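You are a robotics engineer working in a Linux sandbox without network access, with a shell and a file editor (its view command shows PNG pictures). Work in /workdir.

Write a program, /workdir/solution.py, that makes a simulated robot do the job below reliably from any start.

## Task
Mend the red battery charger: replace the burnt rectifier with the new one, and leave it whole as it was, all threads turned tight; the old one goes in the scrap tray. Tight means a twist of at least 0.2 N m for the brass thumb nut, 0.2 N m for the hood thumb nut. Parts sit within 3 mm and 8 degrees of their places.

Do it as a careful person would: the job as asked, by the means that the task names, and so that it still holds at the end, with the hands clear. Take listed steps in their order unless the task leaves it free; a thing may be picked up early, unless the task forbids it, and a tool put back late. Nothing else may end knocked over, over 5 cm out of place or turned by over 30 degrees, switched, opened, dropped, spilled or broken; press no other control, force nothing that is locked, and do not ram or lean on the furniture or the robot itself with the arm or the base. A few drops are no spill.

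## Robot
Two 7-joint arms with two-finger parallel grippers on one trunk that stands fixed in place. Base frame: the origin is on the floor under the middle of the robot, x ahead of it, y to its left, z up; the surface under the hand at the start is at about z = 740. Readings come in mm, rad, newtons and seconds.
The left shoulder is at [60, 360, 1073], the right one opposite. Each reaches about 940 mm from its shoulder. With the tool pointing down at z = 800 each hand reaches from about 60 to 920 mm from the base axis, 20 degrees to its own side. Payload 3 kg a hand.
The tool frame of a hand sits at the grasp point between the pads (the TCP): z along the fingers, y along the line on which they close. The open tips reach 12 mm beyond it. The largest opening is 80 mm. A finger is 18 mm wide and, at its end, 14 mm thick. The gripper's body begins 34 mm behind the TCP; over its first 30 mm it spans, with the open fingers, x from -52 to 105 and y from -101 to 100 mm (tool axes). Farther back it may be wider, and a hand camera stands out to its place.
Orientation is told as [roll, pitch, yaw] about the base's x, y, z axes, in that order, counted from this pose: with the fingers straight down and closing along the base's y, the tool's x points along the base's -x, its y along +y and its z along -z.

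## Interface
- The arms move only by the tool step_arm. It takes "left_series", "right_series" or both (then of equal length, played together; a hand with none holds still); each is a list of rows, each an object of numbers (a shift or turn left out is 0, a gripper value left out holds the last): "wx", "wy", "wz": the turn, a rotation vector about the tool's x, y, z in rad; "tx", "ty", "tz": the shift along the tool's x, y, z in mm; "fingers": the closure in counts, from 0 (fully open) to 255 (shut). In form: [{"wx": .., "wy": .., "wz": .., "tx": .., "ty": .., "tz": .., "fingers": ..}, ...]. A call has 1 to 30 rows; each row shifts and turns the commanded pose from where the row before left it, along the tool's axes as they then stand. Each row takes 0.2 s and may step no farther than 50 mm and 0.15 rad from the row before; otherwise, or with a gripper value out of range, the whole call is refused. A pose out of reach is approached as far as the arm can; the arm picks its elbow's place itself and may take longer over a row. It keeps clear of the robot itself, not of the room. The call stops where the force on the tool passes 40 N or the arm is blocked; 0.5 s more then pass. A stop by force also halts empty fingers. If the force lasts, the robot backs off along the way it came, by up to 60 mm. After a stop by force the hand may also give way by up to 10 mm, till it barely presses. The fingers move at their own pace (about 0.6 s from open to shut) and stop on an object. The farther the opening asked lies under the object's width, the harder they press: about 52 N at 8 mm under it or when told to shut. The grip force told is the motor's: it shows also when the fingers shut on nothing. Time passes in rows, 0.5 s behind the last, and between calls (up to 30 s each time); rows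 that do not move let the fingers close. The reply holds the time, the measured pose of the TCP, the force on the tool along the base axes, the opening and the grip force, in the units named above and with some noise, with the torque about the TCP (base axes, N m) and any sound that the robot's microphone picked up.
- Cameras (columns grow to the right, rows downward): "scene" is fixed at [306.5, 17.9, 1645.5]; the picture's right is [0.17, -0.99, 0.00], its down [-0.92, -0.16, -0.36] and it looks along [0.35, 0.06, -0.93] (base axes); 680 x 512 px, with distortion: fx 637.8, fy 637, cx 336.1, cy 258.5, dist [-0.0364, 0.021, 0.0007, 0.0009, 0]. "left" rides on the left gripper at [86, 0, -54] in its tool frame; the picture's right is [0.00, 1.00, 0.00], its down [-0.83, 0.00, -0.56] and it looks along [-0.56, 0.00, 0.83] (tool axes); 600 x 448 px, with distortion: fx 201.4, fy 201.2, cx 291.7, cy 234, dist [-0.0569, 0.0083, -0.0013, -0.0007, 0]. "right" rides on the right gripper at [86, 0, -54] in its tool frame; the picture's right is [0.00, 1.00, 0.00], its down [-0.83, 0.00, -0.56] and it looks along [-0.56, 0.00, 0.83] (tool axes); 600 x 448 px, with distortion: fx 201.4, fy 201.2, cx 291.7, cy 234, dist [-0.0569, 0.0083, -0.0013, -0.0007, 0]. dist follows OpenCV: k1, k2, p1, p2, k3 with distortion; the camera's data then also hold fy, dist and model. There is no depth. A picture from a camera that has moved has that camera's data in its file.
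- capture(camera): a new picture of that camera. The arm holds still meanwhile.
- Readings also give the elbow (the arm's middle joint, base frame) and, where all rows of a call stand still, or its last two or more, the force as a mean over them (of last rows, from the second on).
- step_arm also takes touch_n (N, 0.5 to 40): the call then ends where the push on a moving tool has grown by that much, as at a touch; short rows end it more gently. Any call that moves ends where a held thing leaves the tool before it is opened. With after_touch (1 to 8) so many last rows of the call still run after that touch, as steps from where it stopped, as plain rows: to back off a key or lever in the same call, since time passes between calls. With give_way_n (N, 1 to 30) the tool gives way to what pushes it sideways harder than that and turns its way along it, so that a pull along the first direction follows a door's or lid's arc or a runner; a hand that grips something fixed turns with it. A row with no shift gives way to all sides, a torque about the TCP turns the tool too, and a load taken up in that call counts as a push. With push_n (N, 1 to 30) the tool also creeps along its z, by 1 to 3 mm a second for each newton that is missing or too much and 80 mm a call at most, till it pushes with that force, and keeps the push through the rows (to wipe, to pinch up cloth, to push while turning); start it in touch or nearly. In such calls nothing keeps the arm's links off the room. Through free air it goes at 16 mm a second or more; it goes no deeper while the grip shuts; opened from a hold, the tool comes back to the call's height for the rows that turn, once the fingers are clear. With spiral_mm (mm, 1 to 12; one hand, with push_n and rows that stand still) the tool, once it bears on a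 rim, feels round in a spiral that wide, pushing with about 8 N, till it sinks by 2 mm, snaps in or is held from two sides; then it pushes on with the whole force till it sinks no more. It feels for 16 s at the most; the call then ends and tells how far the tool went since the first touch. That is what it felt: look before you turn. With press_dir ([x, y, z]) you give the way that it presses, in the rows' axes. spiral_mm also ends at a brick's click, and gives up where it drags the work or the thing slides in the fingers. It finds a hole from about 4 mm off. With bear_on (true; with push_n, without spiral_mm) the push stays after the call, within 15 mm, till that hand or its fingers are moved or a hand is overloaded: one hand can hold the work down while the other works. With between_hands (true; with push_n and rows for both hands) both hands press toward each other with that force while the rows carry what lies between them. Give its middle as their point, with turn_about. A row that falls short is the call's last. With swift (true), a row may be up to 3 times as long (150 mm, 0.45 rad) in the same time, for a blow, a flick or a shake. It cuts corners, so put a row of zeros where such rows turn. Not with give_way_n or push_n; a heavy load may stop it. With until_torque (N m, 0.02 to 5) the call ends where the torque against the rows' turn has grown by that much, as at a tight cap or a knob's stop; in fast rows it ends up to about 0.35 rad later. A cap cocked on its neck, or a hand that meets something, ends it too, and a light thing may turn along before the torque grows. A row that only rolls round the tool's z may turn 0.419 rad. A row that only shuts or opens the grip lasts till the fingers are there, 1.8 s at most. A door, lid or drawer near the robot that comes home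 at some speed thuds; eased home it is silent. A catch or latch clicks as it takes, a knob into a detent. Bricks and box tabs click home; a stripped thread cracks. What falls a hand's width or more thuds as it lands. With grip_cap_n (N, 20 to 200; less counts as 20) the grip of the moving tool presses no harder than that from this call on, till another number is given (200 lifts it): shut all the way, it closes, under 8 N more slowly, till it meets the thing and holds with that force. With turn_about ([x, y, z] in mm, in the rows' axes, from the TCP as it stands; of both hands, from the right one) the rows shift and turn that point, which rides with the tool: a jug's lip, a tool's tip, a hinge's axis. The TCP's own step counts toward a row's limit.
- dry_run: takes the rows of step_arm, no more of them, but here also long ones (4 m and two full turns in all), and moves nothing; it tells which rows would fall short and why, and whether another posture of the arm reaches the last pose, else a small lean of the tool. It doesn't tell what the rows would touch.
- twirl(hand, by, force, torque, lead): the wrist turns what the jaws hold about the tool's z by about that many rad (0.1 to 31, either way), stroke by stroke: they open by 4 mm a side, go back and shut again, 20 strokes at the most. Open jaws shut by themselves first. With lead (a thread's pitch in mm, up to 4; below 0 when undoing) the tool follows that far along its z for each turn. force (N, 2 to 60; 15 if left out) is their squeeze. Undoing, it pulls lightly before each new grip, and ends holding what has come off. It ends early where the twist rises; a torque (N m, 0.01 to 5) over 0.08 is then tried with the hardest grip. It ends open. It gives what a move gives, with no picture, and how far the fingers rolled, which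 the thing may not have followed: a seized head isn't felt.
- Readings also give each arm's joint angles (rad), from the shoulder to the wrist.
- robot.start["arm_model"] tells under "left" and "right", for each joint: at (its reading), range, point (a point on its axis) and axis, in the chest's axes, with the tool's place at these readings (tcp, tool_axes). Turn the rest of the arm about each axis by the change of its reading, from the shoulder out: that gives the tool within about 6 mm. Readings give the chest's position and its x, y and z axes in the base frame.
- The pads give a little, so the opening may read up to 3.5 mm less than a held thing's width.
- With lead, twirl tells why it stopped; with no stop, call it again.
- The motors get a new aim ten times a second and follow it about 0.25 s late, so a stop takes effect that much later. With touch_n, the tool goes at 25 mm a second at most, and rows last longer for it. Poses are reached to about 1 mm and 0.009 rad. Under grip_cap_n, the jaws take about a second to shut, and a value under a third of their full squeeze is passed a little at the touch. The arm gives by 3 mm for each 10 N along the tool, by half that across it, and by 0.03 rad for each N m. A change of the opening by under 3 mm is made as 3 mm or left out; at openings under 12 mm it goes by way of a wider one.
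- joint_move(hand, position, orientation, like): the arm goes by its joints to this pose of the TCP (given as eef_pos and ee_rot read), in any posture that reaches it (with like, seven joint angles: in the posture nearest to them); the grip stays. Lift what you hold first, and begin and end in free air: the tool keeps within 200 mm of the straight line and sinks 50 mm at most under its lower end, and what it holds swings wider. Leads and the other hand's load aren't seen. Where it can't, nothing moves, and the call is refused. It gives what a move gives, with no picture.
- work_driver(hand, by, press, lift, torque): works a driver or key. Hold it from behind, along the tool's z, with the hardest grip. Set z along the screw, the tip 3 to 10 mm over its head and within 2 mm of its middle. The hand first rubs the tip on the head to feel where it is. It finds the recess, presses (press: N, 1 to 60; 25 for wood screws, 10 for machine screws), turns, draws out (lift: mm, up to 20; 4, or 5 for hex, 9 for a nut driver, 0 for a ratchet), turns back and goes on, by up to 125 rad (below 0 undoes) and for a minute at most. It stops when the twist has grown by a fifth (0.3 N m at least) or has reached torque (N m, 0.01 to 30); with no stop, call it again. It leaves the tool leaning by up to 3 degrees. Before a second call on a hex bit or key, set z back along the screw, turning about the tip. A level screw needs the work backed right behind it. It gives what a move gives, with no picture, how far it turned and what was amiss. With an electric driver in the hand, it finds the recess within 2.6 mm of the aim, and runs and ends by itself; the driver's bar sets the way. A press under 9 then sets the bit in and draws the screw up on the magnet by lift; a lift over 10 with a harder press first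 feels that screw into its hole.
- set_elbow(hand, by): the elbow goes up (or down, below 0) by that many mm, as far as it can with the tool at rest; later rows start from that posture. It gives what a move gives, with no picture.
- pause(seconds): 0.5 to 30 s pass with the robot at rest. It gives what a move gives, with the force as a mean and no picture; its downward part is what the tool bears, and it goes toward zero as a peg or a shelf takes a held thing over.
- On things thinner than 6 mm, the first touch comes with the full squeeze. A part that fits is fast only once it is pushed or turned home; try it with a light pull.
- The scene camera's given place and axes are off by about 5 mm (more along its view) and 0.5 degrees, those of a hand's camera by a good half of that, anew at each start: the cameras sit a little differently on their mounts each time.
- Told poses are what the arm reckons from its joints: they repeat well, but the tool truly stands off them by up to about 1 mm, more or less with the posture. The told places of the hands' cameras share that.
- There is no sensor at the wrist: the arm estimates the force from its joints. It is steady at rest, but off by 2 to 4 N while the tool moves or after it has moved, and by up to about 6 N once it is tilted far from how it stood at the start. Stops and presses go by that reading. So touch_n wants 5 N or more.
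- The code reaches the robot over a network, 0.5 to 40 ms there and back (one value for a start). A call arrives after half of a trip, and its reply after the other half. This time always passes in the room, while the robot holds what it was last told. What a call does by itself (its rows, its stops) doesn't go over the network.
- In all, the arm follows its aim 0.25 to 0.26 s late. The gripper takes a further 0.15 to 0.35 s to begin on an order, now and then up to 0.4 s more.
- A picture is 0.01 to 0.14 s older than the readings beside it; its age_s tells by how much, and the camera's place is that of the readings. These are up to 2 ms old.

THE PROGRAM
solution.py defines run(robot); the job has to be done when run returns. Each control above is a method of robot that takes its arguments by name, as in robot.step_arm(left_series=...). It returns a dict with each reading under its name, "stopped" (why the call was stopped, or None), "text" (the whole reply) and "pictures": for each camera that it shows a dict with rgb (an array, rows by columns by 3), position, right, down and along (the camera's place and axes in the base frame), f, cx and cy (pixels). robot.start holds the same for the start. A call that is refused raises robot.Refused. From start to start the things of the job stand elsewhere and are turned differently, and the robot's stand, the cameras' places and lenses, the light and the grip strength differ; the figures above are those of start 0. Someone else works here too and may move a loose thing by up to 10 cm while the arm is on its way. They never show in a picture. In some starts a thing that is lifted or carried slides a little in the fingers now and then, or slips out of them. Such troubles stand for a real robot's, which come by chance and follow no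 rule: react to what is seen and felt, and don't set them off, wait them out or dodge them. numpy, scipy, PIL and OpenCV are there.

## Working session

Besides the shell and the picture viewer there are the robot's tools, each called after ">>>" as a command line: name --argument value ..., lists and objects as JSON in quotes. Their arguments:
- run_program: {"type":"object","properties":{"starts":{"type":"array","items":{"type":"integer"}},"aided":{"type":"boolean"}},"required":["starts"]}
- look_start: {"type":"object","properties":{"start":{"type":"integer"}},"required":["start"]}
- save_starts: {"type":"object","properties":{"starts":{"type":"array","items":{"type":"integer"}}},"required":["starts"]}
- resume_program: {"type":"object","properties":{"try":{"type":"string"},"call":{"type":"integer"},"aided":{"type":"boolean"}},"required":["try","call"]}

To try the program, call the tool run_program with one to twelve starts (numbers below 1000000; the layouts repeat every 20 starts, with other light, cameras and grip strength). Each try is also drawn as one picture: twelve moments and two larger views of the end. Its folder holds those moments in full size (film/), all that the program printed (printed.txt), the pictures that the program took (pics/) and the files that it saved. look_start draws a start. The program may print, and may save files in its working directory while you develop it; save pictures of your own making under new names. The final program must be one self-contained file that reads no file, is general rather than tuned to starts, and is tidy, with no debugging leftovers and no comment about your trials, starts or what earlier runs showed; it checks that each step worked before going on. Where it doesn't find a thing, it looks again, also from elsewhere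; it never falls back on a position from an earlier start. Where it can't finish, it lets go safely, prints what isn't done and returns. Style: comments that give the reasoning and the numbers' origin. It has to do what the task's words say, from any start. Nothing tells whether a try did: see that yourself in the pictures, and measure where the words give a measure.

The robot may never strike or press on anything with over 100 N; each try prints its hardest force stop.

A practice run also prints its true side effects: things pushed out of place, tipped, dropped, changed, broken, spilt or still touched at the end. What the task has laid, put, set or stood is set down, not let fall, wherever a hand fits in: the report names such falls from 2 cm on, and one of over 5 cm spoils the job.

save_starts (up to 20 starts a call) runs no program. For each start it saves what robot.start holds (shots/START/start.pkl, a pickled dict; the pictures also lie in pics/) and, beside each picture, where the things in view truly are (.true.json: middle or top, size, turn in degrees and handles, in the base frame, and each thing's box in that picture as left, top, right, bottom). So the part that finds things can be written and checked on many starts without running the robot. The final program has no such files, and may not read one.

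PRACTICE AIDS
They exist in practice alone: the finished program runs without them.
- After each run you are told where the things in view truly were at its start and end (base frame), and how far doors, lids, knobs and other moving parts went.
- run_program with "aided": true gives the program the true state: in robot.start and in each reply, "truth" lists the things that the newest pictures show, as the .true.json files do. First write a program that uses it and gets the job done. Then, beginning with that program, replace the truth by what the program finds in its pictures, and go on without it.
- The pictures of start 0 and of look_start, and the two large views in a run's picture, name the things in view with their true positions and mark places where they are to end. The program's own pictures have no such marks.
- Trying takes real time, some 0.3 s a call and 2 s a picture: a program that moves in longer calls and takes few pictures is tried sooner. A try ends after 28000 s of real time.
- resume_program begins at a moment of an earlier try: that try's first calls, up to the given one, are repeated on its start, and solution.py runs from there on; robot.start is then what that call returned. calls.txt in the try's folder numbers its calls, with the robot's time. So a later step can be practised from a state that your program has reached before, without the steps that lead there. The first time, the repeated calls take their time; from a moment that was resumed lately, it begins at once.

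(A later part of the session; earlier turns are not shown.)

>>> run_program --starts '[45,48,22,24,26,30,31,32,33,34,35,36]' --aided true

```text
start 45: the program ran to its end; ended at 1111 s after 619 calls; force stops 0; side effects: none; picture: runs/020_start45/film.png
truly, at the start (base frame, mm): new rectifier middle [773.0, -15.0, 762.0], turned -90.0 degrees; charger hood middle [723.0, 170.0, 816.0], turned -90.0 degrees; hood thumb nut middle [681.0, 240.0, 846.0], turned -90.0 degrees; hood thumb nut middle [765.0, 100.0, 846.0], turned -90.0 degrees; scrap top [671.0, -15.0, 753.0], turned -90.0 degrees; lead plate pack middle [688.0, -158.0, 803.0], turned -90.0 degrees; lead plate pack middle [688.0, -220.0, 803.0], turned -90.0 degrees; lead plate pack middle [808.0, -158.0, 803.0], turned -90.0 degrees; lead plate pack middle [688.0, -282.0, 803.0], turned -90.0 degrees; scrap tray middle [671.0, -15.0, 759.0], turned -90.0 degrees; lead plate pack middle [808.0, -220.0, 803.0], turned -90.0 degrees; plate stand middle [748.0, -220.0, 751.0], turned -90.0 degrees; lead plate pack middle [808.0, -282.0, 803.0], turned -90.0 degrees; charger chassis middle [717.0, 170.0, 801.0], turned -90.0 degrees; repair board middle [723.0, 150.0, 750.0], turned -90.0 degrees; folded blue t-shirt middle [792.0, 578.0, 769.0], turned -89.0 degrees
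truly, at the end (base frame, mm): charger hood middle [721.0, 173.0, 816.0], turned -91.0 degrees; hood thumb nut middle [680.0, 242.0, 846.0], turned 51.0 degrees; hood thumb nut middle [762.0, 101.0, 846.0], turned 138.0 degrees; burnt rectifier middle [663.0, -12.0, 763.0], turned -58.0 degrees; scrap top [666.0, -16.0, 753.0], turned -90.0 degrees; six-cell battery case middle [708.0, -485.0, 786.0], turned -90.0 degrees; lead link middle [668.0, -661.0, 751.0], turned 0.0 degrees
steps done 20 real 1392 s

start 48: the program ran to its end; ended at 468 s after 239 calls; force stops 0; side effects: none; picture: runs/020_start48/film.png
truly, at the start (base frame, mm): new rectifier middle [773.0, -65.0, 762.0], turned -90.0 degrees; charger hood middle [723.0, 120.0, 816.0], turned -90.0 degrees; hood thumb nut middle [681.0, 190.0, 846.0], turned -90.0 degrees; hood thumb nut middle [765.0, 50.0, 846.0], turned -90.0 degrees; scrap top [671.0, -65.0, 753.0], turned -90.0 degrees; lead plate pack middle [688.0, -208.0, 803.0], turned -90.0 degrees; lead plate pack middle [688.0, -270.0, 803.0], turned -90.0 degrees; lead plate pack middle [688.0, -332.0, 803.0], turned -90.0 degrees; lead plate pack middle [808.0, -208.0, 803.0], turned -90.0 degrees; lead plate pack middle [808.0, -270.0, 803.0], turned -90.0 degrees; plate stand middle [748.0, -270.0, 751.0], turned -90.0 degrees; lead plate pack middle [808.0, -332.0, 803.0], turned -90.0 degrees; scrap tray middle [671.0, -65.0, 759.0], turned -90.0 degrees; charger chassis middle [717.0, 120.0, 801.0], turned -90.0 degrees; six-cell battery case middle [708.0, -535.0, 786.0], turned -90.0 degrees; repair board middle [723.0, 100.0, 750.0], turned -90.0 degrees
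truly, at the end (base frame, mm): new rectifier middle [777.0, -68.0, 762.0], turned -91.0 degrees; heat sink middle [573.0, 259.0, 749.0], turned 90.0 degrees; charger hood middle [463.0, 119.0, 797.0], turned -90.0 degrees; brass thumb nut middle [572.0, -82.0, 747.0], turned 85.0 degrees; hood thumb nut middle [563.0, 188.0, 747.0], turned 81.0 degrees; hood thumb nut middle [563.0, 29.0, 747.0], turned -2.0 degrees; burnt rectifier middle [732.0, 84.0, 791.0], turned -22.0 degrees; scrap top [674.0, -66.0, 753.0], turned -91.0 degrees; charger chassis middle [696.0, 91.0, 801.0], turned -21.0 degrees; repair board middle [732.0, 97.0, 750.0], turned -91.0 degrees; scrap tray middle [674.0, -66.0, 759.0], turned -91.0 degrees; charger leaflet middle [949.0, 78.0, 873.0], turned -91.0 degrees; lead plate pack middle [688.0, -208.0, 803.0], turned -90.0 degrees; lead plate pack middle [808.0, -208.0, 803.0], turned -90.0 degrees; lead plate pack middle [688.0, -270.0, 803.0], turned -90.0 degrees; lead plate pack middle [808.0, -270.0, 803.0], turned -90.0 degrees
the burnt rectifier slipped out of the fingers
stopped: the burnt rectifier lies where the fingers cannot get at it
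not done: scrap the burnt rectifier; plug in the new rectifier; put back the heat sink; put on the brass nut; tighten the brass nut; put back the hood; put on a hood nut; tighten that nut; put on a hood nut; tighten that nut
steps done 10 real 617 s

start 22: the program ran to its end; ended at 490 s after 262 calls; force stops 0; side effects: ch rectifier is still touched; picture: runs/020_start22/film.png
truly, at the start (base frame, mm): new rectifier middle [723.0, -65.0, 762.0], turned -90.0 degrees; charger hood middle [673.0, 120.0, 816.0], turned -90.0 degrees; hood thumb nut middle [631.0, 190.0, 846.0], turned -90.0 degrees; hood thumb nut middle [715.0, 50.0, 846.0], turned -90.0 degrees; scrap top [621.0, -65.0, 753.0], turned -90.0 degrees; lead plate pack middle [638.0, -208.0, 803.0], turned -90.0 degrees; lead plate pack middle [638.0, -270.0, 803.0], turned -90.0 degrees; lead plate pack middle [638.0, -332.0, 803.0], turned -90.0 degrees; lead plate pack middle [758.0, -208.0, 803.0], turned -90.0 degrees; lead plate pack middle [758.0, -270.0, 803.0], turned -90.0 degrees; lead plate pack middle [758.0, -332.0, 803.0], turned -90.0 degrees; plate stand middle [698.0, -270.0, 751.0], turned -90.0 degrees; charger chassis middle [667.0, 120.0, 801.0], turned -90.0 degrees; scrap tray middle [621.0, -65.0, 759.0], turned -90.0 degrees; repair board middle [673.0, 100.0, 750.0], turned -90.0 degrees; folded blue t-shirt middle [741.0, 528.0, 769.0], turned -89.0 degrees
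truly, at the end (base frame, mm): new rectifier middle [705.0, -7.0, 879.0], turned -90.0 degrees; heat sink middle [521.0, 261.0, 749.0], turned 90.0 degrees; charger hood middle [413.0, 122.0, 797.0], turned -90.0 degrees; brass thumb nut middle [525.0, -79.0, 747.0], turned 84.0 degrees; hood thumb nut middle [513.0, 191.0, 747.0], turned 79.0 degrees; hood thumb nut middle [512.0, 10.0, 747.0], turned 168.0 degrees; burnt rectifier middle [621.0, -64.0, 763.0], turned -90.0 degrees; scrap top [621.0, -63.0, 753.0], turned -90.0 degrees; scrap tray middle [621.0, -63.0, 759.0], turned -90.0 degrees; charger chassis middle [666.0, 122.0, 801.0], turned -90.0 degrees; repair board middle [673.0, 102.0, 750.0], turned -90.0 degrees; lead plate pack middle [758.0, -208.0, 803.0], turned -90.0 degrees; lead plate pack middle [638.0, -208.0, 803.0], turned -90.0 degrees; charger leaflet middle [913.0, 103.0, 873.0], turned -92.0 degrees; lead plate pack middle [758.0, -270.0, 803.0], turned -90.0 degrees; lead plate pack middle [638.0, -270.0, 803.0], turned -90.0 degrees
stopped: the right arm was stopped on its way (it fell short)
not done: plug in the new rectifier; put back the heat sink; put on the brass nut; tighten the brass nut; put back the hood; put on a hood nut; tighten that nut; put on a hood nut; tighten that nut
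steps done 11 real 660 s

start 24: the program ran to its end; ended at 59 s after 46 calls; force stops 0; side effects: none; picture: runs/020_start24/film.png
truly, at the start (base frame, mm): new rectifier middle [673.0, -65.0, 762.0], turned -90.0 degrees; charger hood middle [623.0, 120.0, 816.0], turned -90.0 degrees; hood thumb nut middle [581.0, 190.0, 846.0], turned -90.0 degrees; hood thumb nut middle [665.0, 50.0, 846.0], turned -90.0 degrees; scrap top [571.0, -65.0, 753.0], turned -90.0 degrees; lead plate pack middle [588.0, -208.0, 803.0], turned -90.0 degrees; lead plate pack middle [588.0, -270.0, 803.0], turned -90.0 degrees; lead plate pack middle [588.0, -332.0, 803.0], turned -90.0 degrees; lead plate pack middle [708.0, -208.0, 803.0], turned -90.0 degrees; lead plate pack middle [708.0, -270.0, 803.0], turned -90.0 degrees; plate stand middle [648.0, -270.0, 751.0], turned -90.0 degrees; scrap tray middle [571.0, -65.0, 759.0], turned -90.0 degrees; lead plate pack middle [708.0, -332.0, 803.0], turned -90.0 degrees; folded blue t-shirt middle [691.0, 528.0, 769.0], turned -89.0 degrees; charger chassis middle [617.0, 120.0, 801.0], turned -90.0 degrees; six-cell battery case middle [608.0, -535.0, 786.0], turned -90.0 degrees
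truly, at the end (base frame, mm): new rectifier middle [673.0, -65.0, 762.0], turned -90.0 degrees; charger hood middle [623.0, 120.0, 816.0], turned -90.0 degrees; hood thumb nut middle [581.0, 190.0, 846.0], turned -90.0 degrees; hood thumb nut middle [665.0, 50.0, 846.0], turned -90.0 degrees; scrap top [571.0, -65.0, 753.0], turned -90.0 degrees; charger chassis middle [617.0, 120.0, 801.0], turned -90.0 degrees; repair board middle [623.0, 100.0, 750.0], turned -90.0 degrees; scrap tray middle [571.0, -65.0, 759.0], turned -90.0 degrees; charger leaflet middle [868.0, 75.0, 873.0], turned -96.0 degrees; six-cell battery case middle [608.0, -535.0, 786.0], turned -90.0 degrees; folded blue t-shirt middle [691.0, 528.0, 769.0], turned -89.0 degrees; lead plate pack middle [588.0, -332.0, 803.0], turned -90.0 degrees; folded blue t-shirt middle [698.0, 531.0, 749.0], turned -91.0 degrees; lead plate pack middle [588.0, -208.0, 803.0], turned -90.0 degrees; lead link middle [568.0, -711.0, 751.0], turned 0.0 degrees; lead plate pack middle [588.0, -270.0, 803.0], turned -90.0 degrees
stopped: the fingers could not be set round the hood nut
not done: undo a hood nut; lay that nut aside; undo a hood nut; lay that nut aside; lift off the hood; look inside; undo the brass nut; lay the brass nut aside; take off the heat sink; scrap the burnt rectifier; plug in the new rectifier; put back the heat sink; put on the brass nut; tighten the brass nut; put back the hood; put on a hood nut; tighten that nut; put on a hood nut; tighten that nut
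steps done 1 real 47 s

start 26: the program ran to its end; ended at 1013 s after 558 calls; force stops 0; side effects: none; picture: runs/020_start26/film.png
truly, at the start (base frame, mm): new rectifier middle [673.0, -115.0, 762.0], turned -90.0 degrees; charger hood middle [623.0, 70.0, 816.0], turned -90.0 degrees; hood thumb nut middle [581.0, 140.0, 846.0], turned -90.0 degrees; hood thumb nut middle [665.0, 0.0, 846.0], turned -90.0 degrees; scrap top [571.0, -115.0, 753.0], turned -90.0 degrees; lead plate pack middle [588.0, -258.0, 803.0], turned -90.0 degrees; scrap tray middle [571.0, -115.0, 759.0], turned -90.0 degrees; lead plate pack middle [588.0, -320.0, 803.0], turned -90.0 degrees; lead plate pack middle [708.0, -258.0, 803.0], turned -90.0 degrees; lead plate pack middle [588.0, -382.0, 803.0], turned -90.0 degrees; lead plate pack middle [708.0, -320.0, 803.0], turned -90.0 degrees; plate stand middle [648.0, -320.0, 751.0], turned -90.0 degrees; charger chassis middle [617.0, 70.0, 801.0], turned -90.0 degrees; lead plate pack middle [708.0, -382.0, 803.0], turned -90.0 degrees; repair board middle [623.0, 50.0, 750.0], turned -90.0 degrees
truly, at the end (base frame, mm): charger hood middle [625.0, 71.0, 816.0], turned -90.0 degrees; hood thumb nut middle [582.0, 140.0, 846.0], turned 46.0 degrees; hood thumb nut middle [666.0, 0.0, 846.0], turned 54.0 degrees; burnt rectifier middle [571.0, -116.0, 763.0], turned -60.0 degrees; scrap top [572.0, -114.0, 753.0], turned -90.0 degrees; lead plate pack middle [588.0, -382.0, 803.0], turned -90.0 degrees; six-cell battery case middle [608.0, -585.0, 786.0], turned -90.0 degrees; lead plate pack middle [588.0, -320.0, 803.0], turned -90.0 degrees; folded blue t-shirt middle [691.0, 478.0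, 769.0], turned -89.0 degrees; lead plate pack middle [588.0, -258.0, 803.0], turned -90.0 degrees; folded blue t-shirt middle [698.0, 481.0, 749.0], turned -91.0 degrees; lead plate pack middle [708.0, -382.0, 803.0], turned -90.0 degrees; lead link middle [568.0, -761.0, 751.0], turned 0.0 degrees; plate stand middle [648.0, -320.0, 751.0], turned -90.0 degrees
steps done 20 real 1282 s

start 30: the program ran to its end; ended at 296 s after 148 calls; force stops 0; side effects: none; picture: runs/020_start30/film.png
truly, at the start (base frame, mm): new rectifier middle [673.0, -165.0, 762.0], turned -90.0 degrees; charger hood middle [623.0, 20.0, 816.0], turned -90.0 degrees; hood thumb nut middle [581.0, 90.0, 846.0], turned -90.0 degrees; hood thumb nut middle [665.0, -50.0, 846.0], turned -90.0 degrees; scrap top [571.0, -165.0, 753.0], turned -90.0 degrees; lead plate pack middle [588.0, -308.0, 803.0], turned -90.0 degrees; lead plate pack middle [708.0, -308.0, 803.0], turned -90.0 degrees; lead plate pack middle [588.0, -370.0, 803.0], turned -90.0 degrees; lead plate pack middle [708.0, -370.0, 803.0], turned -90.0 degrees; lead plate pack middle [588.0, -432.0, 803.0], turned -90.0 degrees; lead plate pack middle [708.0, -432.0, 803.0], turned -90.0 degrees; plate stand middle [648.0, -370.0, 751.0], turned -90.0 degrees; scrap tray middle [571.0, -165.0, 759.0], turned -90.0 degrees; charger chassis middle [617.0, 20.0, 801.0], turned -90.0 degrees; folded blue t-shirt middle [692.0, 428.0, 769.0], turned -89.0 degrees; charger leaflet middle [896.0, -70.0, 873.0], turned -83.0 degrees
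truly, at the end (base frame, mm): new rectifier middle [673.0, -165.0, 762.0], turned -90.0 degrees; charger hood middle [623.0, 20.0, 816.0], turned -90.0 degrees; hood thumb nut middle [463.0, 91.0, 747.0], turned -97.0 degrees; hood thumb nut middle [450.0, -83.0, 752.0], turned 59.0 degrees; scrap top [571.0, -165.0, 753.0], turned -90.0 degrees; scrap tray middle [571.0, -165.0, 759.0], turned -90.0 degrees; charger chassis middle [617.0, 20.0, 801.0], turned -90.0 degrees; repair board middle [623.0, 0.0, 750.0], turned -90.0 degrees; lead plate pack middle [588.0, -308.0, 803.0], turned -90.0 degrees; lead plate pack middle [588.0, -370.0, 803.0], turned -90.0 degrees; lead plate pack middle [708.0, -308.0, 803.0], turned -90.0 degrees; folded blue t-shirt middle [692.0, 428.0, 769.0], turned -89.0 degrees; folded blue t-shirt middle [699.0, 431.0, 749.0], turned -91.0 degrees; lead plate pack middle [588.0, -432.0, 803.0], turned -90.0 degrees; plate stand middle [648.0, -370.0, 751.0], turned -90.0 degrees; lead plate pack middle [708.0, -370.0, 803.0], turned -90.0 degrees
the hood nut slipped out of the fingers
stopped: the hood nut was not found
not done: lay that nut aside; lift off the hood; look inside; undo the brass nut; lay the brass nut aside; take off the heat sink; scrap the burnt rectifier; plug in the new rectifier; put back the heat sink; put on the brass nut; tighten the brass nut; put back the hood; put on a hood nut; tighten that nut; put on a hood nut; tighten that nut
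steps done 4 real 381 s

start 31: the program ran to its end; ended at 988 s after 563 calls; force stops 0; side effects: none; picture: runs/020_start31/film.png
truly, at the start (base frame, mm): new rectifier middle [673.0, -165.0, 762.0], turned -90.0 degrees; charger hood middle [623.0, 20.0, 816.0], turned -90.0 degrees; hood thumb nut middle [581.0, 90.0, 846.0], turned -90.0 degrees; hood thumb nut middle [665.0, -50.0, 846.0], turned -90.0 degrees; scrap top [571.0, -165.0, 753.0], turned -90.0 degrees; lead plate pack middle [588.0, -308.0, 803.0], turned -90.0 degrees; lead plate pack middle [708.0, -308.0, 803.0], turned -90.0 degrees; lead plate pack middle [588.0, -370.0, 803.0], turned -90.0 degrees; lead plate pack middle [708.0, -370.0, 803.0], turned -90.0 degrees; lead plate pack middle [588.0, -432.0, 803.0], turned -90.0 degrees; lead plate pack middle [708.0, -432.0, 803.0], turned -90.0 degrees; scrap tray middle [571.0, -165.0, 759.0], turned -90.0 degrees; plate stand middle [648.0, -370.0, 751.0], turned -90.0 degrees; charger chassis middle [617.0, 20.0, 801.0], turned -90.0 degrees; folded blue t-shirt middle [691.0, 428.0, 769.0], turned -89.0 degrees; folded blue t-shirt middle [699.0, 431.0, 749.0], turned -91.0 degrees
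truly, at the end (base frame, mm): new rectifier middle [623.0, -16.0, 790.0], turned -89.0 degrees; charger hood middle [623.0, 21.0, 816.0], turned -89.0 degrees; hood thumb nut middle [580.0, 91.0, 846.0], turned -130.0 degrees; hood thumb nut middle [665.0, -48.0, 846.0], turned 138.0 degrees; burnt rectifier middle [572.0, -164.0, 763.0], turned -90.0 degrees; scrap top [571.0, -164.0, 753.0], turned -90.0 degrees; lead plate pack middle [588.0, -432.0, 803.0], turned -90.0 degrees; lead plate pack middle [588.0, -370.0, 803.0], turned -90.0 degrees; six-cell battery case middle [608.0, -635.0, 786.0], turned -90.0 degrees; lead plate pack middle [588.0, -308.0, 803.0], turned -90.0 degrees; folded blue t-shirt middle [691.0, 428.0, 769.0], turned -89.0 degrees; lead plate pack middle [708.0, -432.0, 803.0], turned -90.0 degrees; plate stand middle [648.0, -370.0, 751.0], turned -90.0 degrees; folded blue t-shirt middle [699.0, 431.0, 749.0], turned -91.0 degrees; lead plate pack middle [708.0, -370.0, 803.0], turned -90.0 degrees
the hood slipped out of the fingers
steps done 20 real 1337 s

start 32: the program ran to its end; ended at 496 s after 270 calls; force stops 0; side effects: none; picture: runs/020_start32/film.png
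truly, at the start (base frame, mm): new rectifier middle [673.0, -115.0, 762.0], turned -90.0 degrees; charger hood middle [623.0, 70.0, 816.0], turned -90.0 degrees; hood thumb nut middle [581.0, 140.0, 846.0], turned -90.0 degrees; hood thumb nut middle [665.0, 0.0, 846.0], turned -90.0 degrees; scrap top [571.0, -115.0, 753.0], turned -90.0 degrees; lead plate pack middle [588.0, -258.0, 803.0], turned -90.0 degrees; charger chassis middle [617.0, 70.0, 801.0], turned -90.0 degrees; lead plate pack middle [588.0, -320.0, 803.0], turned -90.0 degrees; scrap tray middle [571.0, -115.0, 759.0], turned -90.0 degrees; lead plate pack middle [708.0, -258.0, 803.0], turned -90.0 degrees; lead plate pack middle [588.0, -382.0, 803.0], turned -90.0 degrees; repair board middle [623.0, 50.0, 750.0], turned -90.0 degrees; lead plate pack middle [708.0, -320.0, 803.0], turned -90.0 degrees; plate stand middle [648.0, -320.0, 751.0], turned -90.0 degrees; lead plate pack middle [708.0, -382.0, 803.0], turned -90.0 degrees
truly, at the end (base frame, mm): new rectifier middle [625.0, -84.0, 759.0], turned -93.0 degrees; heat sink middle [463.0, -138.0, 749.0], turned -90.0 degrees; charger hood middle [363.0, 121.0, 797.0], turned -90.0 degrees; brass thumb nut middle [473.0, -80.0, 747.0], turned 76.0 degrees; hood thumb nut middle [463.0, 141.0, 747.0], turned -92.0 degrees; hood thumb nut middle [453.0, 0.0, 747.0], turned 77.0 degrees; burnt rectifier middle [564.0, -115.0, 763.0], turned -89.0 degrees; scrap top [566.0, -115.0, 753.0], turned -88.0 degrees; lead plate pack middle [708.0, -258.0, 803.0], turned -90.0 degrees; scrap tray middle [566.0, -115.0, 759.0], turned -88.0 degrees; lead plate pack middle [588.0, -258.0, 803.0], turned -90.0 degrees; lead plate pack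 middle [708.0, -320.0, 803.0], turned -90.0 degrees; charger chassis middle [617.0, 69.0, 801.0], turned -90.0 degrees; charger leaflet middle [888.0, 14.0, 873.0], turned -85.0 degrees; repair board middle [623.0, 49.0, 750.0], turned -90.0 degrees; lead plate pack middle [588.0, -320.0, 803.0], turned -90.0 degrees
the new rectifier slipped out of the fingers
stopped: the new rectifier lies where the fingers cannot get at it
not done: plug in the new rectifier; put back the heat sink; put on the brass nut; tighten the brass nut; put back the hood; put on a hood nut; tighten that nut; put on a hood nut; tighten that nut
steps done 11 real 629 s

start 33: the program ran to its end; ended at 61 s after 46 calls; force stops 0; side effects: none; picture: runs/020_start33/film.png
truly, at the start (base frame, mm): new rectifier middle [673.0, -115.0, 762.0], turned -90.0 degrees; charger hood middle [623.0, 70.0, 816.0], turned -90.0 degrees; hood thumb nut middle [581.0, 140.0, 846.0], turned -90.0 degrees; hood thumb nut middle [665.0, 0.0, 846.0], turned -90.0 degrees; scrap top [571.0, -115.0, 753.0], turned -90.0 degrees; lead plate pack middle [588.0, -258.0, 803.0], turned -90.0 degrees; lead plate pack middle [588.0, -320.0, 803.0], turned -90.0 degrees; lead plate pack middle [708.0, -258.0, 803.0], turned -90.0 degrees; lead plate pack middle [708.0, -320.0, 803.0], turned -90.0 degrees; lead plate pack middle [588.0, -382.0, 803.0], turned -90.0 degrees; lead plate pack middle [708.0, -382.0, 803.0], turned -90.0 degrees; plate stand middle [648.0, -320.0, 751.0], turned -90.0 degrees; charger chassis middle [617.0, 70.0, 801.0], turned -90.0 degrees; scrap tray middle [571.0, -115.0, 759.0], turned -90.0 degrees; repair board middle [623.0, 50.0, 750.0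], turned -90.0 degrees; folded blue t-shirt middle [692.0, 478.0, 769.0], turned -89.0 degrees
truly, at the end (base frame, mm): new rectifier middle [673.0, -115.0, 762.0], turned -90.0 degrees; charger hood middle [623.0, 70.0, 816.0], turned -90.0 degrees; hood thumb nut middle [581.0, 140.0, 846.0], turned -90.0 degrees; hood thumb nut middle [665.0, 0.0, 846.0], turned -90.0 degrees; scrap top [571.0, -115.0, 753.0], turned -90.0 degrees; charger chassis middle [617.0, 70.0, 801.0], turned -90.0 degrees; repair board middle [623.0, 50.0, 750.0], turned -90.0 degrees; scrap tray middle [571.0, -115.0, 759.0], turned -90.0 degrees; charger leaflet middle [858.0, 30.0, 873.0], turned -87.0 degrees; lead plate pack middle [588.0, -382.0, 803.0], turned -90.0 degrees; six-cell battery case middle [608.0, -585.0, 786.0], turned -90.0 degrees; folded blue t-shirt middle [692.0, 478.0, 769.0], turned -89.0 degrees; folded blue t-shirt middle [699.0, 481.0, 749.0], turned -91.0 degrees; lead plate pack middle [588.0, -320.0, 803.0], turned -90.0 degrees; lead plate pack middle [588.0, -258.0, 803.0], turned -90.0 degrees; lead plate pack middle [708.0, -382.0, 803.0], turned -90.0 degrees
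stopped: the fingers could not be set round the hood nut
not done: undo a hood nut; lay that nut aside; undo a hood nut; lay that nut aside; lift off the hood; look inside; undo the brass nut; lay the brass nut aside; take off the heat sink; scrap the burnt rectifier; plug in the new rectifier; put back the heat sink; put on the brass nut; tighten the brass nut; put back the hood; put on a hood nut; tighten that nut; put on a hood nut; tighten that nut
steps done 1 real 47 s

start 34: the program ran to its end; ended at 516 s after 278 calls; force stops 0; side effects: none; picture: runs/020_start34/film.png
truly, at the start (base frame, mm): new rectifier middle [673.0, -115.0, 762.0], turned -90.0 degrees; charger hood middle [623.0, 70.0, 816.0], turned -90.0 degrees; hood thumb nut middle [581.0, 140.0, 846.0], turned -90.0 degrees; hood thumb nut middle [665.0, 0.0, 846.0], turned -90.0 degrees; scrap top [571.0, -115.0, 753.0], turned -90.0 degrees; lead plate pack middle [708.0, -258.0, 803.0], turned -90.0 degrees; lead plate pack middle [588.0, -258.0, 803.0], turned -90.0 degrees; lead plate pack middle [708.0, -320.0, 803.0], turned -90.0 degrees; lead plate pack middle [588.0, -320.0, 803.0], turned -90.0 degrees; lead plate pack middle [708.0, -382.0, 803.0], turned -90.0 degrees; lead plate pack middle [588.0, -382.0, 803.0], turned -90.0 degrees; plate stand middle [648.0, -320.0, 751.0], turned -90.0 degrees; charger chassis middle [617.0, 70.0, 801.0], turned -90.0 degrees; scrap tray middle [571.0, -115.0, 759.0], turned -90.0 degrees; folded blue t-shirt middle [691.0, 478.0, 769.0], turned -89.0 degrees; repair board middle [623.0, 50.0, 750.0], turned -90.0 degrees
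truly, at the end (base frame, mm): new rectifier middle [630.0, -110.0, 759.0], turned -95.0 degrees; heat sink middle [453.0, -130.0, 749.0], turned -89.0 degrees; charger hood middle [362.0, 120.0, 797.0], turned -90.0 degrees; brass thumb nut middle [474.0, -80.0, 747.0], turned 76.0 degrees; hood thumb nut middle [463.0, 139.0, 747.0], turned 86.0 degrees; hood thumb nut middle [453.0, 1.0, 747.0], turned 77.0 degrees; burnt rectifier middle [569.0, -115.0, 763.0], turned -59.0 degrees; scrap top [570.0, -115.0, 753.0], turned -89.0 degrees; scrap tray middle [570.0, -115.0, 759.0], turned -89.0 degrees; lead plate pack middle [588.0, -258.0, 803.0], turned -90.0 degrees; lead plate pack middle [708.0, -258.0, 803.0], turned -90.0 degrees; charger chassis middle [618.0, 70.0, 801.0], turned -90.0 degrees; repair board middle [624.0, 50.0, 750.0], turned -90.0 degrees; lead plate pack middle [588.0, -320.0, 803.0], turned -90.0 degrees; lead plate pack middle [708.0, -320.0, 803.0], turned -90.0 degrees; plate stand middle [648.0, -320.0, 751.0], turned -90.0 degrees
the new rectifier slipped out of the fingers
stopped: the new rectifier lies where the fingers cannot get at it
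not done: plug in the new rectifier; put back the heat sink; put on the brass nut; tighten the brass nut; put back the hood; put on a hood nut; tighten that nut; put on a hood nut; tighten that nut
steps done 11 real 657 s

start 35: the program ran to its end; ended at 707 s after 406 calls; force stops 1, the hardest at 40 N; side effects: none; picture: runs/020_start35/film.png
truly, at the start (base frame, mm): new rectifier middle [673.0, -165.0, 762.0], turned -90.0 degrees; charger hood middle [623.0, 20.0, 816.0], turned -90.0 degrees; hood thumb nut middle [581.0, 90.0, 846.0], turned -90.0 degrees; hood thumb nut middle [665.0, -50.0, 846.0], turned -90.0 degrees; scrap top [571.0, -165.0, 753.0], turned -90.0 degrees; lead plate pack middle [588.0, -308.0, 803.0], turned -90.0 degrees; lead plate pack middle [588.0, -370.0, 803.0], turned -90.0 degrees; lead plate pack middle [588.0, -432.0, 803.0], turned -90.0 degrees; lead plate pack middle [708.0, -308.0, 803.0], turned -90.0 degrees; lead plate pack middle [708.0, -370.0, 803.0], turned -90.0 degrees; plate stand middle [648.0, -370.0, 751.0], turned -90.0 degrees; lead plate pack middle [708.0, -432.0, 803.0], turned -90.0 degrees; charger chassis middle [617.0, 20.0, 801.0], turned -90.0 degrees; scrap tray middle [571.0, -165.0, 759.0], turned -90.0 degrees; repair board middle [623.0, 0.0, 750.0], turned -90.0 degrees; folded blue t-shirt middle [692.0, 428.0, 769.0], turned -89.0 degrees
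truly, at the end (base frame, mm): new rectifier middle [622.0, -15.0, 790.0], turned -90.0 degrees; charger hood middle [622.0, 21.0, 816.0], turned -90.0 degrees; hood thumb nut middle [581.0, 91.0, 851.0], turned -102.0 degrees; hood thumb nut middle [464.0, -81.0, 747.0], turned 167.0 degrees; burnt rectifier middle [571.0, -165.0, 763.0], turned -90.0 degrees; scrap top [571.0, -165.0, 753.0], turned -90.0 degrees; charger chassis middle [616.0, 20.0, 801.0], turned -90.0 degrees; repair board middle [623.0, 0.0, 750.0], turned -90.0 degrees; scrap tray middle [571.0, -165.0, 759.0], turned -90.0 degrees; charger leaflet middle [905.0, -67.0, 873.0], turned -87.0 degrees; folded blue t-shirt middle [692.0, 428.0, 769.0], turned -89.0 degrees; folded blue t-shirt middle [699.0, 431.0, 749.0], turned -91.0 degrees; lead plate pack middle [588.0, -308.0, 803.0], turned -90.0 degrees; lead plate pack middle [708.0, -308.0, 803.0], turned -90.0 degrees
stopped: the fingers could not be set round the hood nut
not done: tighten that nut; put on a hood nut; tighten that nut
steps done 17 real 912 s

start 36: the program ran to its end; ended at 968 s after 535 calls; force stops 0; side effects: none; picture: runs/020_start36/film.png
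truly, at the start (base frame, mm): new rectifier middle [673.0, -165.0, 762.0], turned -90.0 degrees; charger hood middle [623.0, 20.0, 816.0], turned -90.0 degrees; hood thumb nut middle [581.0, 90.0, 846.0], turned -90.0 degrees; hood thumb nut middle [665.0, -50.0, 846.0], turned -90.0 degrees; scrap top [571.0, -165.0, 753.0], turned -90.0 degrees; lead plate pack middle [588.0, -308.0, 803.0], turned -90.0 degrees; scrap tray middle [571.0, -165.0, 759.0], turned -90.0 degrees; lead plate pack middle [588.0, -370.0, 803.0], turned -90.0 degrees; lead plate pack middle [708.0, -308.0, 803.0], turned -90.0 degrees; charger chassis middle [617.0, 20.0, 801.0], turned -90.0 degrees; lead plate pack middle [588.0, -432.0, 803.0], turned -90.0 degrees; lead plate pack middle [708.0, -370.0, 803.0], turned -90.0 degrees; folded blue t-shirt middle [691.0, 428.0, 769.0], turned -89.0 degrees; plate stand middle [648.0, -370.0, 751.0], turned -90.0 degrees; folded blue t-shirt middle [699.0, 431.0, 749.0], turned -91.0 degrees; repair board middle [623.0, 0.0, 750.0], turned -90.0 degrees
truly, at the end (base frame, mm): new rectifier middle [622.0, -14.0, 790.0], turned -92.0 degrees; charger hood middle [623.0, 22.0, 816.0], turned -91.0 degrees; hood thumb nut middle [582.0, 92.0, 846.0], turned -140.0 degrees; hood thumb nut middle [663.0, -49.0, 846.0], turned -33.0 degrees; burnt rectifier middle [571.0, -164.0, 763.0], turned -91.0 degrees; scrap top [571.0, -163.0, 753.0], turned -90.0 degrees; lead plate pack middle [588.0, -432.0, 803.0], turned -90.0 degrees; lead plate pack middle [588.0, -370.0, 803.0], turned -90.0 degrees; six-cell battery case middle [608.0, -635.0, 786.0], turned -90.0 degrees; lead plate pack middle [588.0, -308.0, 803.0], turned -90.0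 degrees; folded blue t-shirt middle [691.0, 428.0, 769.0], turned -89.0 degrees; lead plate pack middle [708.0, -432.0, 803.0], turned -90.0 degrees; plate stand middle [648.0, -370.0, 751.0], turned -90.0 degrees; folded blue t-shirt middle [699.0, 431.0, 749.0], turned -91.0 degrees; lead plate pack middle [708.0, -370.0, 803.0], turned -90.0 degrees
steps done 20 real 1270 s
```

```bash
cd /workdir; f(){ sed -e 's/LOOK \(v[0-9]*\).*/LOOK \1/' -e "s/{'touch_n': \([0-9]*\)}/T\1/" -e 's/STOP stopped in/STOP/' | cut -c1-$1; }; echo 48; awk '/=== STEP 10/,0' runs/020_start48/log.txt | head -20 | f 200; echo 22; awk '/=== STEP 11/,0' runs/020_start22/log.txt | tail -12 | f 260; echo 24; tail -22 runs/020_start24/log.txt | f 150
```

```text
48
[ 219  441.8] === STEP 10
[ 219  441.8] > bring burnt rectifier scrap
[ 219  441.8] > take burnt rectifier False
[ 220  443.1]    . l 4  [571.6, 258.9, 890.3] [-0.005, 0.0, 1.588] F [0.7, -1.7, -1.8] Tz -0.14 w 54.1 j7 1.119  
[ 221  445.2]    . l 8  [572.1, 259.3, 889.9] [0.004, -0.002, -1.566] F [-0.7, -2.9, -2.0] Tz 0.03 w 54.1 j7 -1.682  
[ 222  447.1]    . l 6  [723.7, 82.7, 889.6] [0.0, 0.0, -1.555] F [0.4, -1.0, -0.9] Tz -0.01 w 43.9 j7 -1.445  
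[ 223  448.7]    . l 5  [723.2, 83.1, 849.6] [0.004, -0.002, -1.555] F [-0.5, -1.1, -0.6] Tz -0.05 w 43.9 j7 -1.466  
[ 224  448.7] LOOK v0224
[ 224  448.7] < find_charger = True [722.6 118.7 739.9] y0.8 t0.0
[ 224  448.7] < recognise burnt rectifier = ([723.2  83.9 794.9] y1.1 t0.0, 0.71) 
[ 225  450.3]    . l 5  [723.2, 84.0, 817.0] [0.002, -0.002, -1.555] F [0.3, -1.6, 0.2] Tz -0.02 w 43.9 j7 -1.473  
[ 226  451.7]    . l 4 T6 [723.4, 84.7, 804.0] [0.002, -0.002, -1.555] F [-0.4, -1.9, -0.5] Tz 0.04 w 43.9 j7 -1.477  
[ 227  453.3]    . l 2  [723.5, 84.7, 804.2] [0.004, -0.002, -1.555] F [-0.4, -1.9, -0.6] Tz 0.04 w 31.7 j7 -1.477  
[ 227  453.3] > scrap burnt rectifier
[ 228  454.7]    . l 4  [722.6, 84.1, 819.2] [0.0, 0.0, -1.555] F [-0.4, -1.2, -1.8] Tz -0.03 w 4.7 j7 -1.478 STOP row 4 (left hand): the held thing left the tool; the commanded pose is now the measur
[ 228  454.7] PRINT the burnt rectifier slipped out of the fingers
[ 228  454.7] > search burnt rectifier [722.6  83.3 809.9]
[ 229  456.8]    . l 7  [722.0, 84.4, 968.3] [-0.007, -0.009, -1.555] F [-1.5, -1.3, -24.5] Tz -0.07 w 4.4 j7 -1.419  
[ 230  459.3]    . l 4  [721.9, 84.4, 969.9] [0.0, -0.004, -0.007] F [-0.1, -0.9, -24.6] Tz -0.16 w 4.4 j7 0.042  
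[ 231  461.5]    . l 2  [661.7, 83.7, 969.5] [-0.002, -0.004, 0.001] F [0.9, -0.4, -0.7] Tz -0.04 w 79.8 j7 0.04  ['heard: thud']
22
[ 255  482.1]    . r 1  [721.4, -65.5, 791.0] [-0.002, -0.007, 1.56] F [0.8, -0.2, -0.4] Tz 0.1 w 44.1 j7 -0.653  
[ 256  482.8]    . r 1  [722.4, -65.9, 790.4] [-0.002, 0.005, 1.56] F [0.5, -0.3, -0.8] Tz 0.21 w 44.1 j7 -0.646  
[ 257  483.5]    . r 1  [721.8, -65.3, 789.3] [0.005, -0.002, 1.56] F [0.5, -0.3, -1.1] Tz 0.2 w 44.1 j7 -0.649  
[ 258  484.6]    . r 3 T6 [721.6, -65.5, 777.1] [0.005, -0.002, 1.56] F [0.4, -0.6, 0.4] Tz 0.31 w 44.1 j7 -0.649  
[ 259  485.9]    . r 2  [721.5, -65.4, 777.2] [0.005, -0.002, 1.56] F [0.4, -0.5, 0.4] Tz 0.31 w 31.2 j7 -0.649  
[ 259  485.9] > mount new rectifier
[ 260  487.2]    . r 4  [721.7, -65.6, 795.1] [0.005, 0.0, 1.56] F [-0.6, 0.0, -0.7] Tz 0.12 w 31.2 j7 -0.649  
[ 261  488.5]    . r 4  [721.0, -66.1, 894.6] [0.005, 0.0, 1.56] F [0.3, -1.4, -0.9] Tz 0.16 w 31.2 j7 -0.661  
[ 262  489.6]    . r 4  [703.1, -9.5, 894.4] [0.003, -0.002, 1.564] F [0.1, -1.3, 0.1] Tz 0.18 w 31.2 j7 -0.546  ['right hand out of reach, approached as far as the arm can: row 2 (row 2: joint 1 at its end (1 is at the shoulder); short by 21.0 mm and 0.0 rad)
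[ 262  489.6] PRINT stopped: the right arm was stopped on its way (it fell short)
[ 262  489.6] PRINT not done: plug in the new rectifier; put back the heat sink; put on the brass nut; tighten the brass nut; put back the hood; put on a hood nut; tighten that nut; put on a hood nut; tighten that nut
[ 262  489.6] PRINT steps done 11 real 660 s
24
[  36   45.6] PRINT done: find the charger
[  36   45.6] === STEP 1
[  36   45.6] > undo hood nut
[  37   47.0]    . r 3  [621.7, 120.5, 1000.8] [0.0, -0.001, -0.665] F [-0.5, 0.6, 1.3] Tz -0.28 w 80.1 j7 1.011  
[  38   50.5]    . r 15  [419.0, -510.2, 1080.1] [0.0, -0.002, 0.0] F [-1.3, 1.5, 2.5] Tz -0.24 w 80.1 j7 -0.719  
[  39   53.5]    . l 8  [420.4, 510.7, 1079.8] [0.002, 0.0, -2.913] F [0.2, 1.0, 0.8] Tz 0.0 w 30.4 j7 -3.163  
[  40   55.8]    . l 9  [580.4, 189.3, 950.3] [-0.001, 0.0, 2.515] F [0.7, -0.3, 1.2] Tz 0.01 w 36.4 j7 -3.454  
[  41   57.5]    . l 6  [580.6, 189.6, 896.1] [0.0, 0.003, 2.517] F [0.5, -0.5, 0.6] Tz -0.03 w 36.4 j7 -3.461  
[  42   57.5] LOOK v0042
[  42   57.5] < find_charger = True [622.8 120.3 740.3] y0.1 t0.0
[  42   57.5] < recognise hood nut = ([581.2 190.2 846.3] y0.1 t0.0, 0.27) 
[  43   58.3]    . l 1  [580.6, 189.6, 896.3] [0.0, 0.003, 2.515] F [0.5, -0.4, 0.4] Tz -0.03 w 36.4 j7 -3.461  
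[  44   58.3] LOOK v0044
[  44   58.3] < find_charger = True [622.8 120.2 740.3] y0.1 t0.0
[  44   58.3] < recognise hood nut = ([581.1 190.2 846.3] y0.1 t0.0, 0.27) 
[  45   59.1]    . l 1  [580.6, 189.6, 896.3] [0.0, 0.003, 2.515] F [0.7, -0.4, 0.6] Tz -0.02 w 36.4 j7 -3.461  
[  46   59.1] LOOK v0046
[  46   59.1] < find_charger = True [622.8 120.2 740.3] y0.1 t0.0
[  46   59.1] < recognise hood nut = ([581.2 190.2 846.3] y0.1 t0.0, 0.27) 
[  46   59.1] PRINT stopped: the fingers could not be set round the hood nut
[  46   59.1] PRINT not done: undo a hood nut; lay that nut aside; undo a hood nut; lay that nut aside; lift off the hood; look inside; undo the brass
[  46   59.1] PRINT steps done 1 real 47 s
```

```bash
cd /workdir; f(){ sed -e 's/LOOK \(v[0-9]*\).*/LOOK \1/' -e "s/{'touch_n': \([0-9]*\)}/T\1/" -e 's/STOP stopped in/STOP/' | cut -c1-$1; }; echo 33; grep -v '   \. ' runs/020_start33/log.txt | tail -16 | f 150;  echo 35; awk '/=== STEP 16/,0' runs/020_start35/log.txt | tail -42 | f 170; for s in 30 31 32 34; do echo $s; grep -B4 slipped runs/020_start$s/log.txt | f 190; done
```

```text
33
[  36   46.9] < measure = True 
[  36   46.9] PRINT done: find the charger
[  36   46.9] === STEP 1
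[  36   46.9] > undo hood nut
[  42   59.1] LOOK v0042
[  42   59.1] < find_charger = True [622.7  69.4 740. ] y0.1 t0.0
[  42   59.1] < recognise hood nut = ([581.1 139.3 846. ] y0.1 t0.0, 0.23) 
[  44   59.8] LOOK v0044
[  44   59.8] < find_charger = True [622.7  69.4 740. ] y0.1 t0.0
[  44   59.8] < recognise hood nut = ([580.9 139.3 846. ] y0.1 t0.0, 0.24) 
[  46   60.6] LOOK v0046
[  46   60.6] < find_charger = True [622.7  69.4 740. ] y0.1 t0.0
[  46   60.6] < recognise hood nut = ([581.  139.3 846. ] y0.1 t0.0, 0.23) 
[  46   60.6] PRINT stopped: the fingers could not be set round the hood nut
[  46   60.6] PRINT not done: undo a hood nut; lay that nut aside; undo a hood nut; lay that nut aside; lift off the hood; look inside; undo the brass
[  46   60.6] PRINT steps done 1 real 47 s
35
[ 382  681.5]    . r 2  [464.2, 89.4, 754.5] [-0.005, -0.002, -0.623] F [0.9, 0.7, 4.1] Tz 0.02 w 23.5 j7 1.772  
[ 382  681.5] > mount hood nut
[ 383  682.8]    . r 4  [464.4, 89.4, 771.9] [-0.005, -0.002, -0.623] F [-0.9, 0.5, 1.8] Tz -0.13 w 23.5 j7 1.758  
[ 384  684.3]    . r 5  [464.4, 89.2, 890.6] [-0.002, -0.002, -0.623] F [1.1, -0.6, 0.5] Tz -0.08 w 23.5 j7 1.66  
[ 385  685.4]    . r 3  [580.4, 89.2, 891.0] [-0.002, -0.002, -0.623] F [0.4, 1.4, 2.8] Tz -0.03 w 23.5 j7 1.527  
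[ 386  685.4] LOOK v0386
[ 386  685.4] < find_charger = True [621.2  21.7 740.3] y0.3 t0.0
[ 386  685.4] < check_grip hood nut = 0.01 [-0.6  0.5  7.1] y-0.2 t0.3 world [581.2  89.2 883.9] y-35.5 t0.2
[ 387  686.6]    . r 3  [578.1, 91.4, 872.8] [-0.002, -0.004, -0.623] F [-0.5, -0.1, 2.6] Tz 0.07 w 23.5 j7 1.539  
[ 388  687.3]    . r 1  [577.8, 91.2, 872.4] [0.005, 0.004, -0.614] F [0.1, 0.3, 2.2] Tz 0.0 w 23.5 j7 1.527  
[ 389  688.0]    . r 1  [577.5, 91.2, 872.5] [-0.002, -0.003, -0.613] F [0.3, -0.3, 2.7] Tz 0.07 w 23.5 j7 1.532  
[ 390  688.7]    . r 1  [578.8, 91.3, 872.4] [-0.002, -0.003, -0.614] F [0.6, 0.4, 2.3] Tz -0.05 w 23.5 j7 1.531  
[ 391  689.5]    . r 1  [577.7, 91.1, 872.4] [0.006, 0.004, -0.614] F [0.0, 0.5, 2.4] Tz -0.02 w 23.5 j7 1.527  
[ 392  690.7]    . r 5 T6 [577.9, 91.4, 868.5] [0.006, 0.004, -0.614] F [-0.6, 1.5, 3.2] Tz 0.06 w 23.5 j7 1.527 STOP row 4 (right hand): the force on the tool changed by
[ 393  691.8]    . r 4 T9 [578.1, 91.5, 868.5] [0.006, 0.004, -0.614] F [-0.3, 0.8, 3.0] Tz 0.05 w 23.5 j7 1.527 STOP row 3 (right hand): the force on the tool changed by
[ 394  698.3]    . r 3 {'push_n': 8, 'spiral_mm': 4} [580.9, 90.4, 858.5] [0.002, 0.005, -0.615] F [-0.5, 1.1, 1.2] Tz 0.01 w 23.5 j7 1.52 STOP row 3 (right hand): it san
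[ 395  699.3]    . r 1 T6 [580.9, 90.4, 858.5] [0.002, 0.004, -0.615] F [-0.5, 0.4, 1.4] Tz 0.03 w 23.5 j7 1.52 STOP row 1 (right hand): the force on the tool changed by 
[ 396  700.4]    . r 1  [580.8, 90.3, 858.4] [0.002, 0.004, -0.615] F [-0.4, -0.1, 0.8] Tz 0.01 w 36.4 j7 1.52  
[ 397  701.7]    . r 4  [580.6, 90.4, 903.3] [0.002, 0.004, -0.615] F [0.3, 1.1, 2.8] Tz -0.01 w 36.4 j7 1.501  
[ 398  701.7] LOOK v0398
[ 398  701.7] < recognise hood nut = ([580.8  90.6 851.3] y-35.1 t0.0, 0.78) 
[ 398  701.7] < mount hood nut = True 
[ 398  701.7] PRINT done: put on a hood nut
[ 398  701.7] === STEP 17
[ 398  701.7] > tighten hood nut
[ 399  703.9]    . r 8  [581.3, 90.7, 903.5] [-0.002, -0.007, 2.536] F [0.7, -1.1, 2.6] Tz -0.08 w 36.4 j7 -1.415  
[ 400  704.6]    . r 1  [579.5, 91.5, 900.3] [-0.001, -0.007, 2.527] F [0.0, 0.2, 3.7] Tz -0.08 w 36.4 j7 -1.403  
[ 401  704.6] LOOK v0401
[ 401  704.6] < find_charger = True [621.7  20.9 740.3] y0.3 t0.0
[ 401  704.6] < recognise hood nut = ([580.6  90.5 851.3] y0.3 t0.0, 0.25) 
[ 402  705.4]    . r 1  [579.6, 90.4, 900.6] [-0.001, -0.007, 2.527] F [-0.1, 0.5, 3.2] Tz -0.14 w 36.4 j7 -1.403  
[ 403  706.1]    . r 1  [579.4, 90.5, 900.5] [-0.001, -0.007, 2.527] F [-0.1, 0.3, 3.1] Tz -0.14 w 36.4 j7 -1.403  
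[ 404  706.1] LOOK v0404
[ 404  706.1] < find_charger = True [621.9  20.8 740.3] y0.3 t0.0
[ 404  706.1] < recognise hood nut = ([580.8  90.3 851.3] y0.3 t0.0, 0.29) 
[ 405  706.8]    . r 1  [579.4, 90.5, 900.4] [-0.001, -0.007, 2.527] F [0.0, 0.4, 3.2] Tz -0.14 w 36.4 j7 -1.403  
[ 406  706.8] LOOK v0406
[ 406  706.8] < find_charger = True [622.   21.1 740.3] y0.3 t0.0
[ 406  706.8] < recognise hood nut = ([580.8  90.4 851.3] y0.3 t0.0, 0.26) 
[ 406  706.8] PRINT stopped: the fingers could not be set round the hood nut
[ 406  706.8] PRINT not done: tighten that nut; put on a hood nut; tighten that nut
[ 406  706.8] PRINT steps done 17 real 912 s
30
[ 123  267.4]    . r 4  [665.0, -50.2, 878.7] [0.0, 0.002, 2.522] F [0.8, -0.2, -0.5] Tz -0.04 w 24.3 j7 -1.658  
[ 124  268.1]    . r 1  [665.3, -50.9, 890.9] [0.0, 0.002, 2.522] F [0.4, -0.3, -1.2] Tz -0.1 w 24.3 j7 -1.665  
[ 125  271.0]    . r 12  [463.8, -91.0, 891.3] [-0.005, 0.003, 0.956] F [0.0, -0.8, -0.2] Tz 0.08 w 24.3 j7 -0.188  
[ 126  272.5]    . r 12  [463.7, -90.4, 841.7] [-0.004, 0.004, 0.948] F [0.7, 0.1, -0.2] Tz -0.03 w 0.0 j7 -0.037 STOP row 6 (right hand): the held thing left the tool; the commanded pose is
[ 126  272.5] PRINT the hood nut slipped out of the fingers
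31
[ 370  658.0]    . r 2  [363.1, 20.7, 849.6] [-0.002, -0.005, 1.571] F [0.9, 0.4, 0.0] Tz 0.15 w 13.7 j7 -0.405  
[ 370  658.0] > mount hood
[ 371  659.3]    . r 4  [363.7, 20.7, 867.5] [0.0, -0.003, 1.573] F [1.8, 0.1, -5.9] Tz -0.08 w 13.7 j7 -0.457  
[ 372  660.6]    . r 5  [363.0, 20.5, 967.0] [-0.002, -0.005, 1.573] F [0.7, 0.7, -1.9] Tz -0.1 w 0.0 j7 -0.717 STOP row 5 (right hand): the held thing left the tool; the commanded pose is n
[ 372  660.6] PRINT the hood slipped out of the fingers
32
[ 262  488.2]    . r 2  [673.5, -115.6, 777.7] [-0.002, 0.001, 1.577] F [0.3, -1.4, 0.6] Tz 0.26 w 31.5 j7 -0.623  
[ 262  488.2] > mount new rectifier
[ 263  489.5]    . r 4  [673.4, -115.7, 796.0] [-0.002, 0.001, 1.577] F [-0.8, -0.8, -2.3] Tz -0.18 w 31.5 j7 -0.628  
[ 264  490.9]    . r 4  [672.7, -115.9, 892.2] [-0.003, 0.001, 1.577] F [-1.6, -1.6, -1.4] Tz 0.0 w 21.3 j7 -0.667 STOP row 4 (right hand): the held thing left the tool; the commanded pose i
[ 264  490.9] PRINT the new rectifier slipped out of the fingers
34
[ 258  486.6]    . r 2  [673.6, -115.5, 776.6] [0.0, 0.0, 1.574] F [-1.7, -2.8, 1.3] Tz 0.03 w 31.4 j7 -0.625  
[ 258  486.6] > mount new rectifier
[ 259  487.9]    . r 4  [673.1, -115.7, 794.3] [0.0, 0.0, 1.574] F [0.8, -2.0, -1.2] Tz -0.08 w 31.4 j7 -0.63  
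[ 260  489.1]    . r 4  [673.3, -116.0, 879.0] [0.0, 0.0, 1.574] F [-0.1, -1.5, -0.5] Tz -0.06 w 0.0 j7 -0.661 STOP row 4 (right hand): the held thing left the tool; the commanded pose is no
[ 260  489.1] PRINT the new rectifier slipped out of the fingers
```

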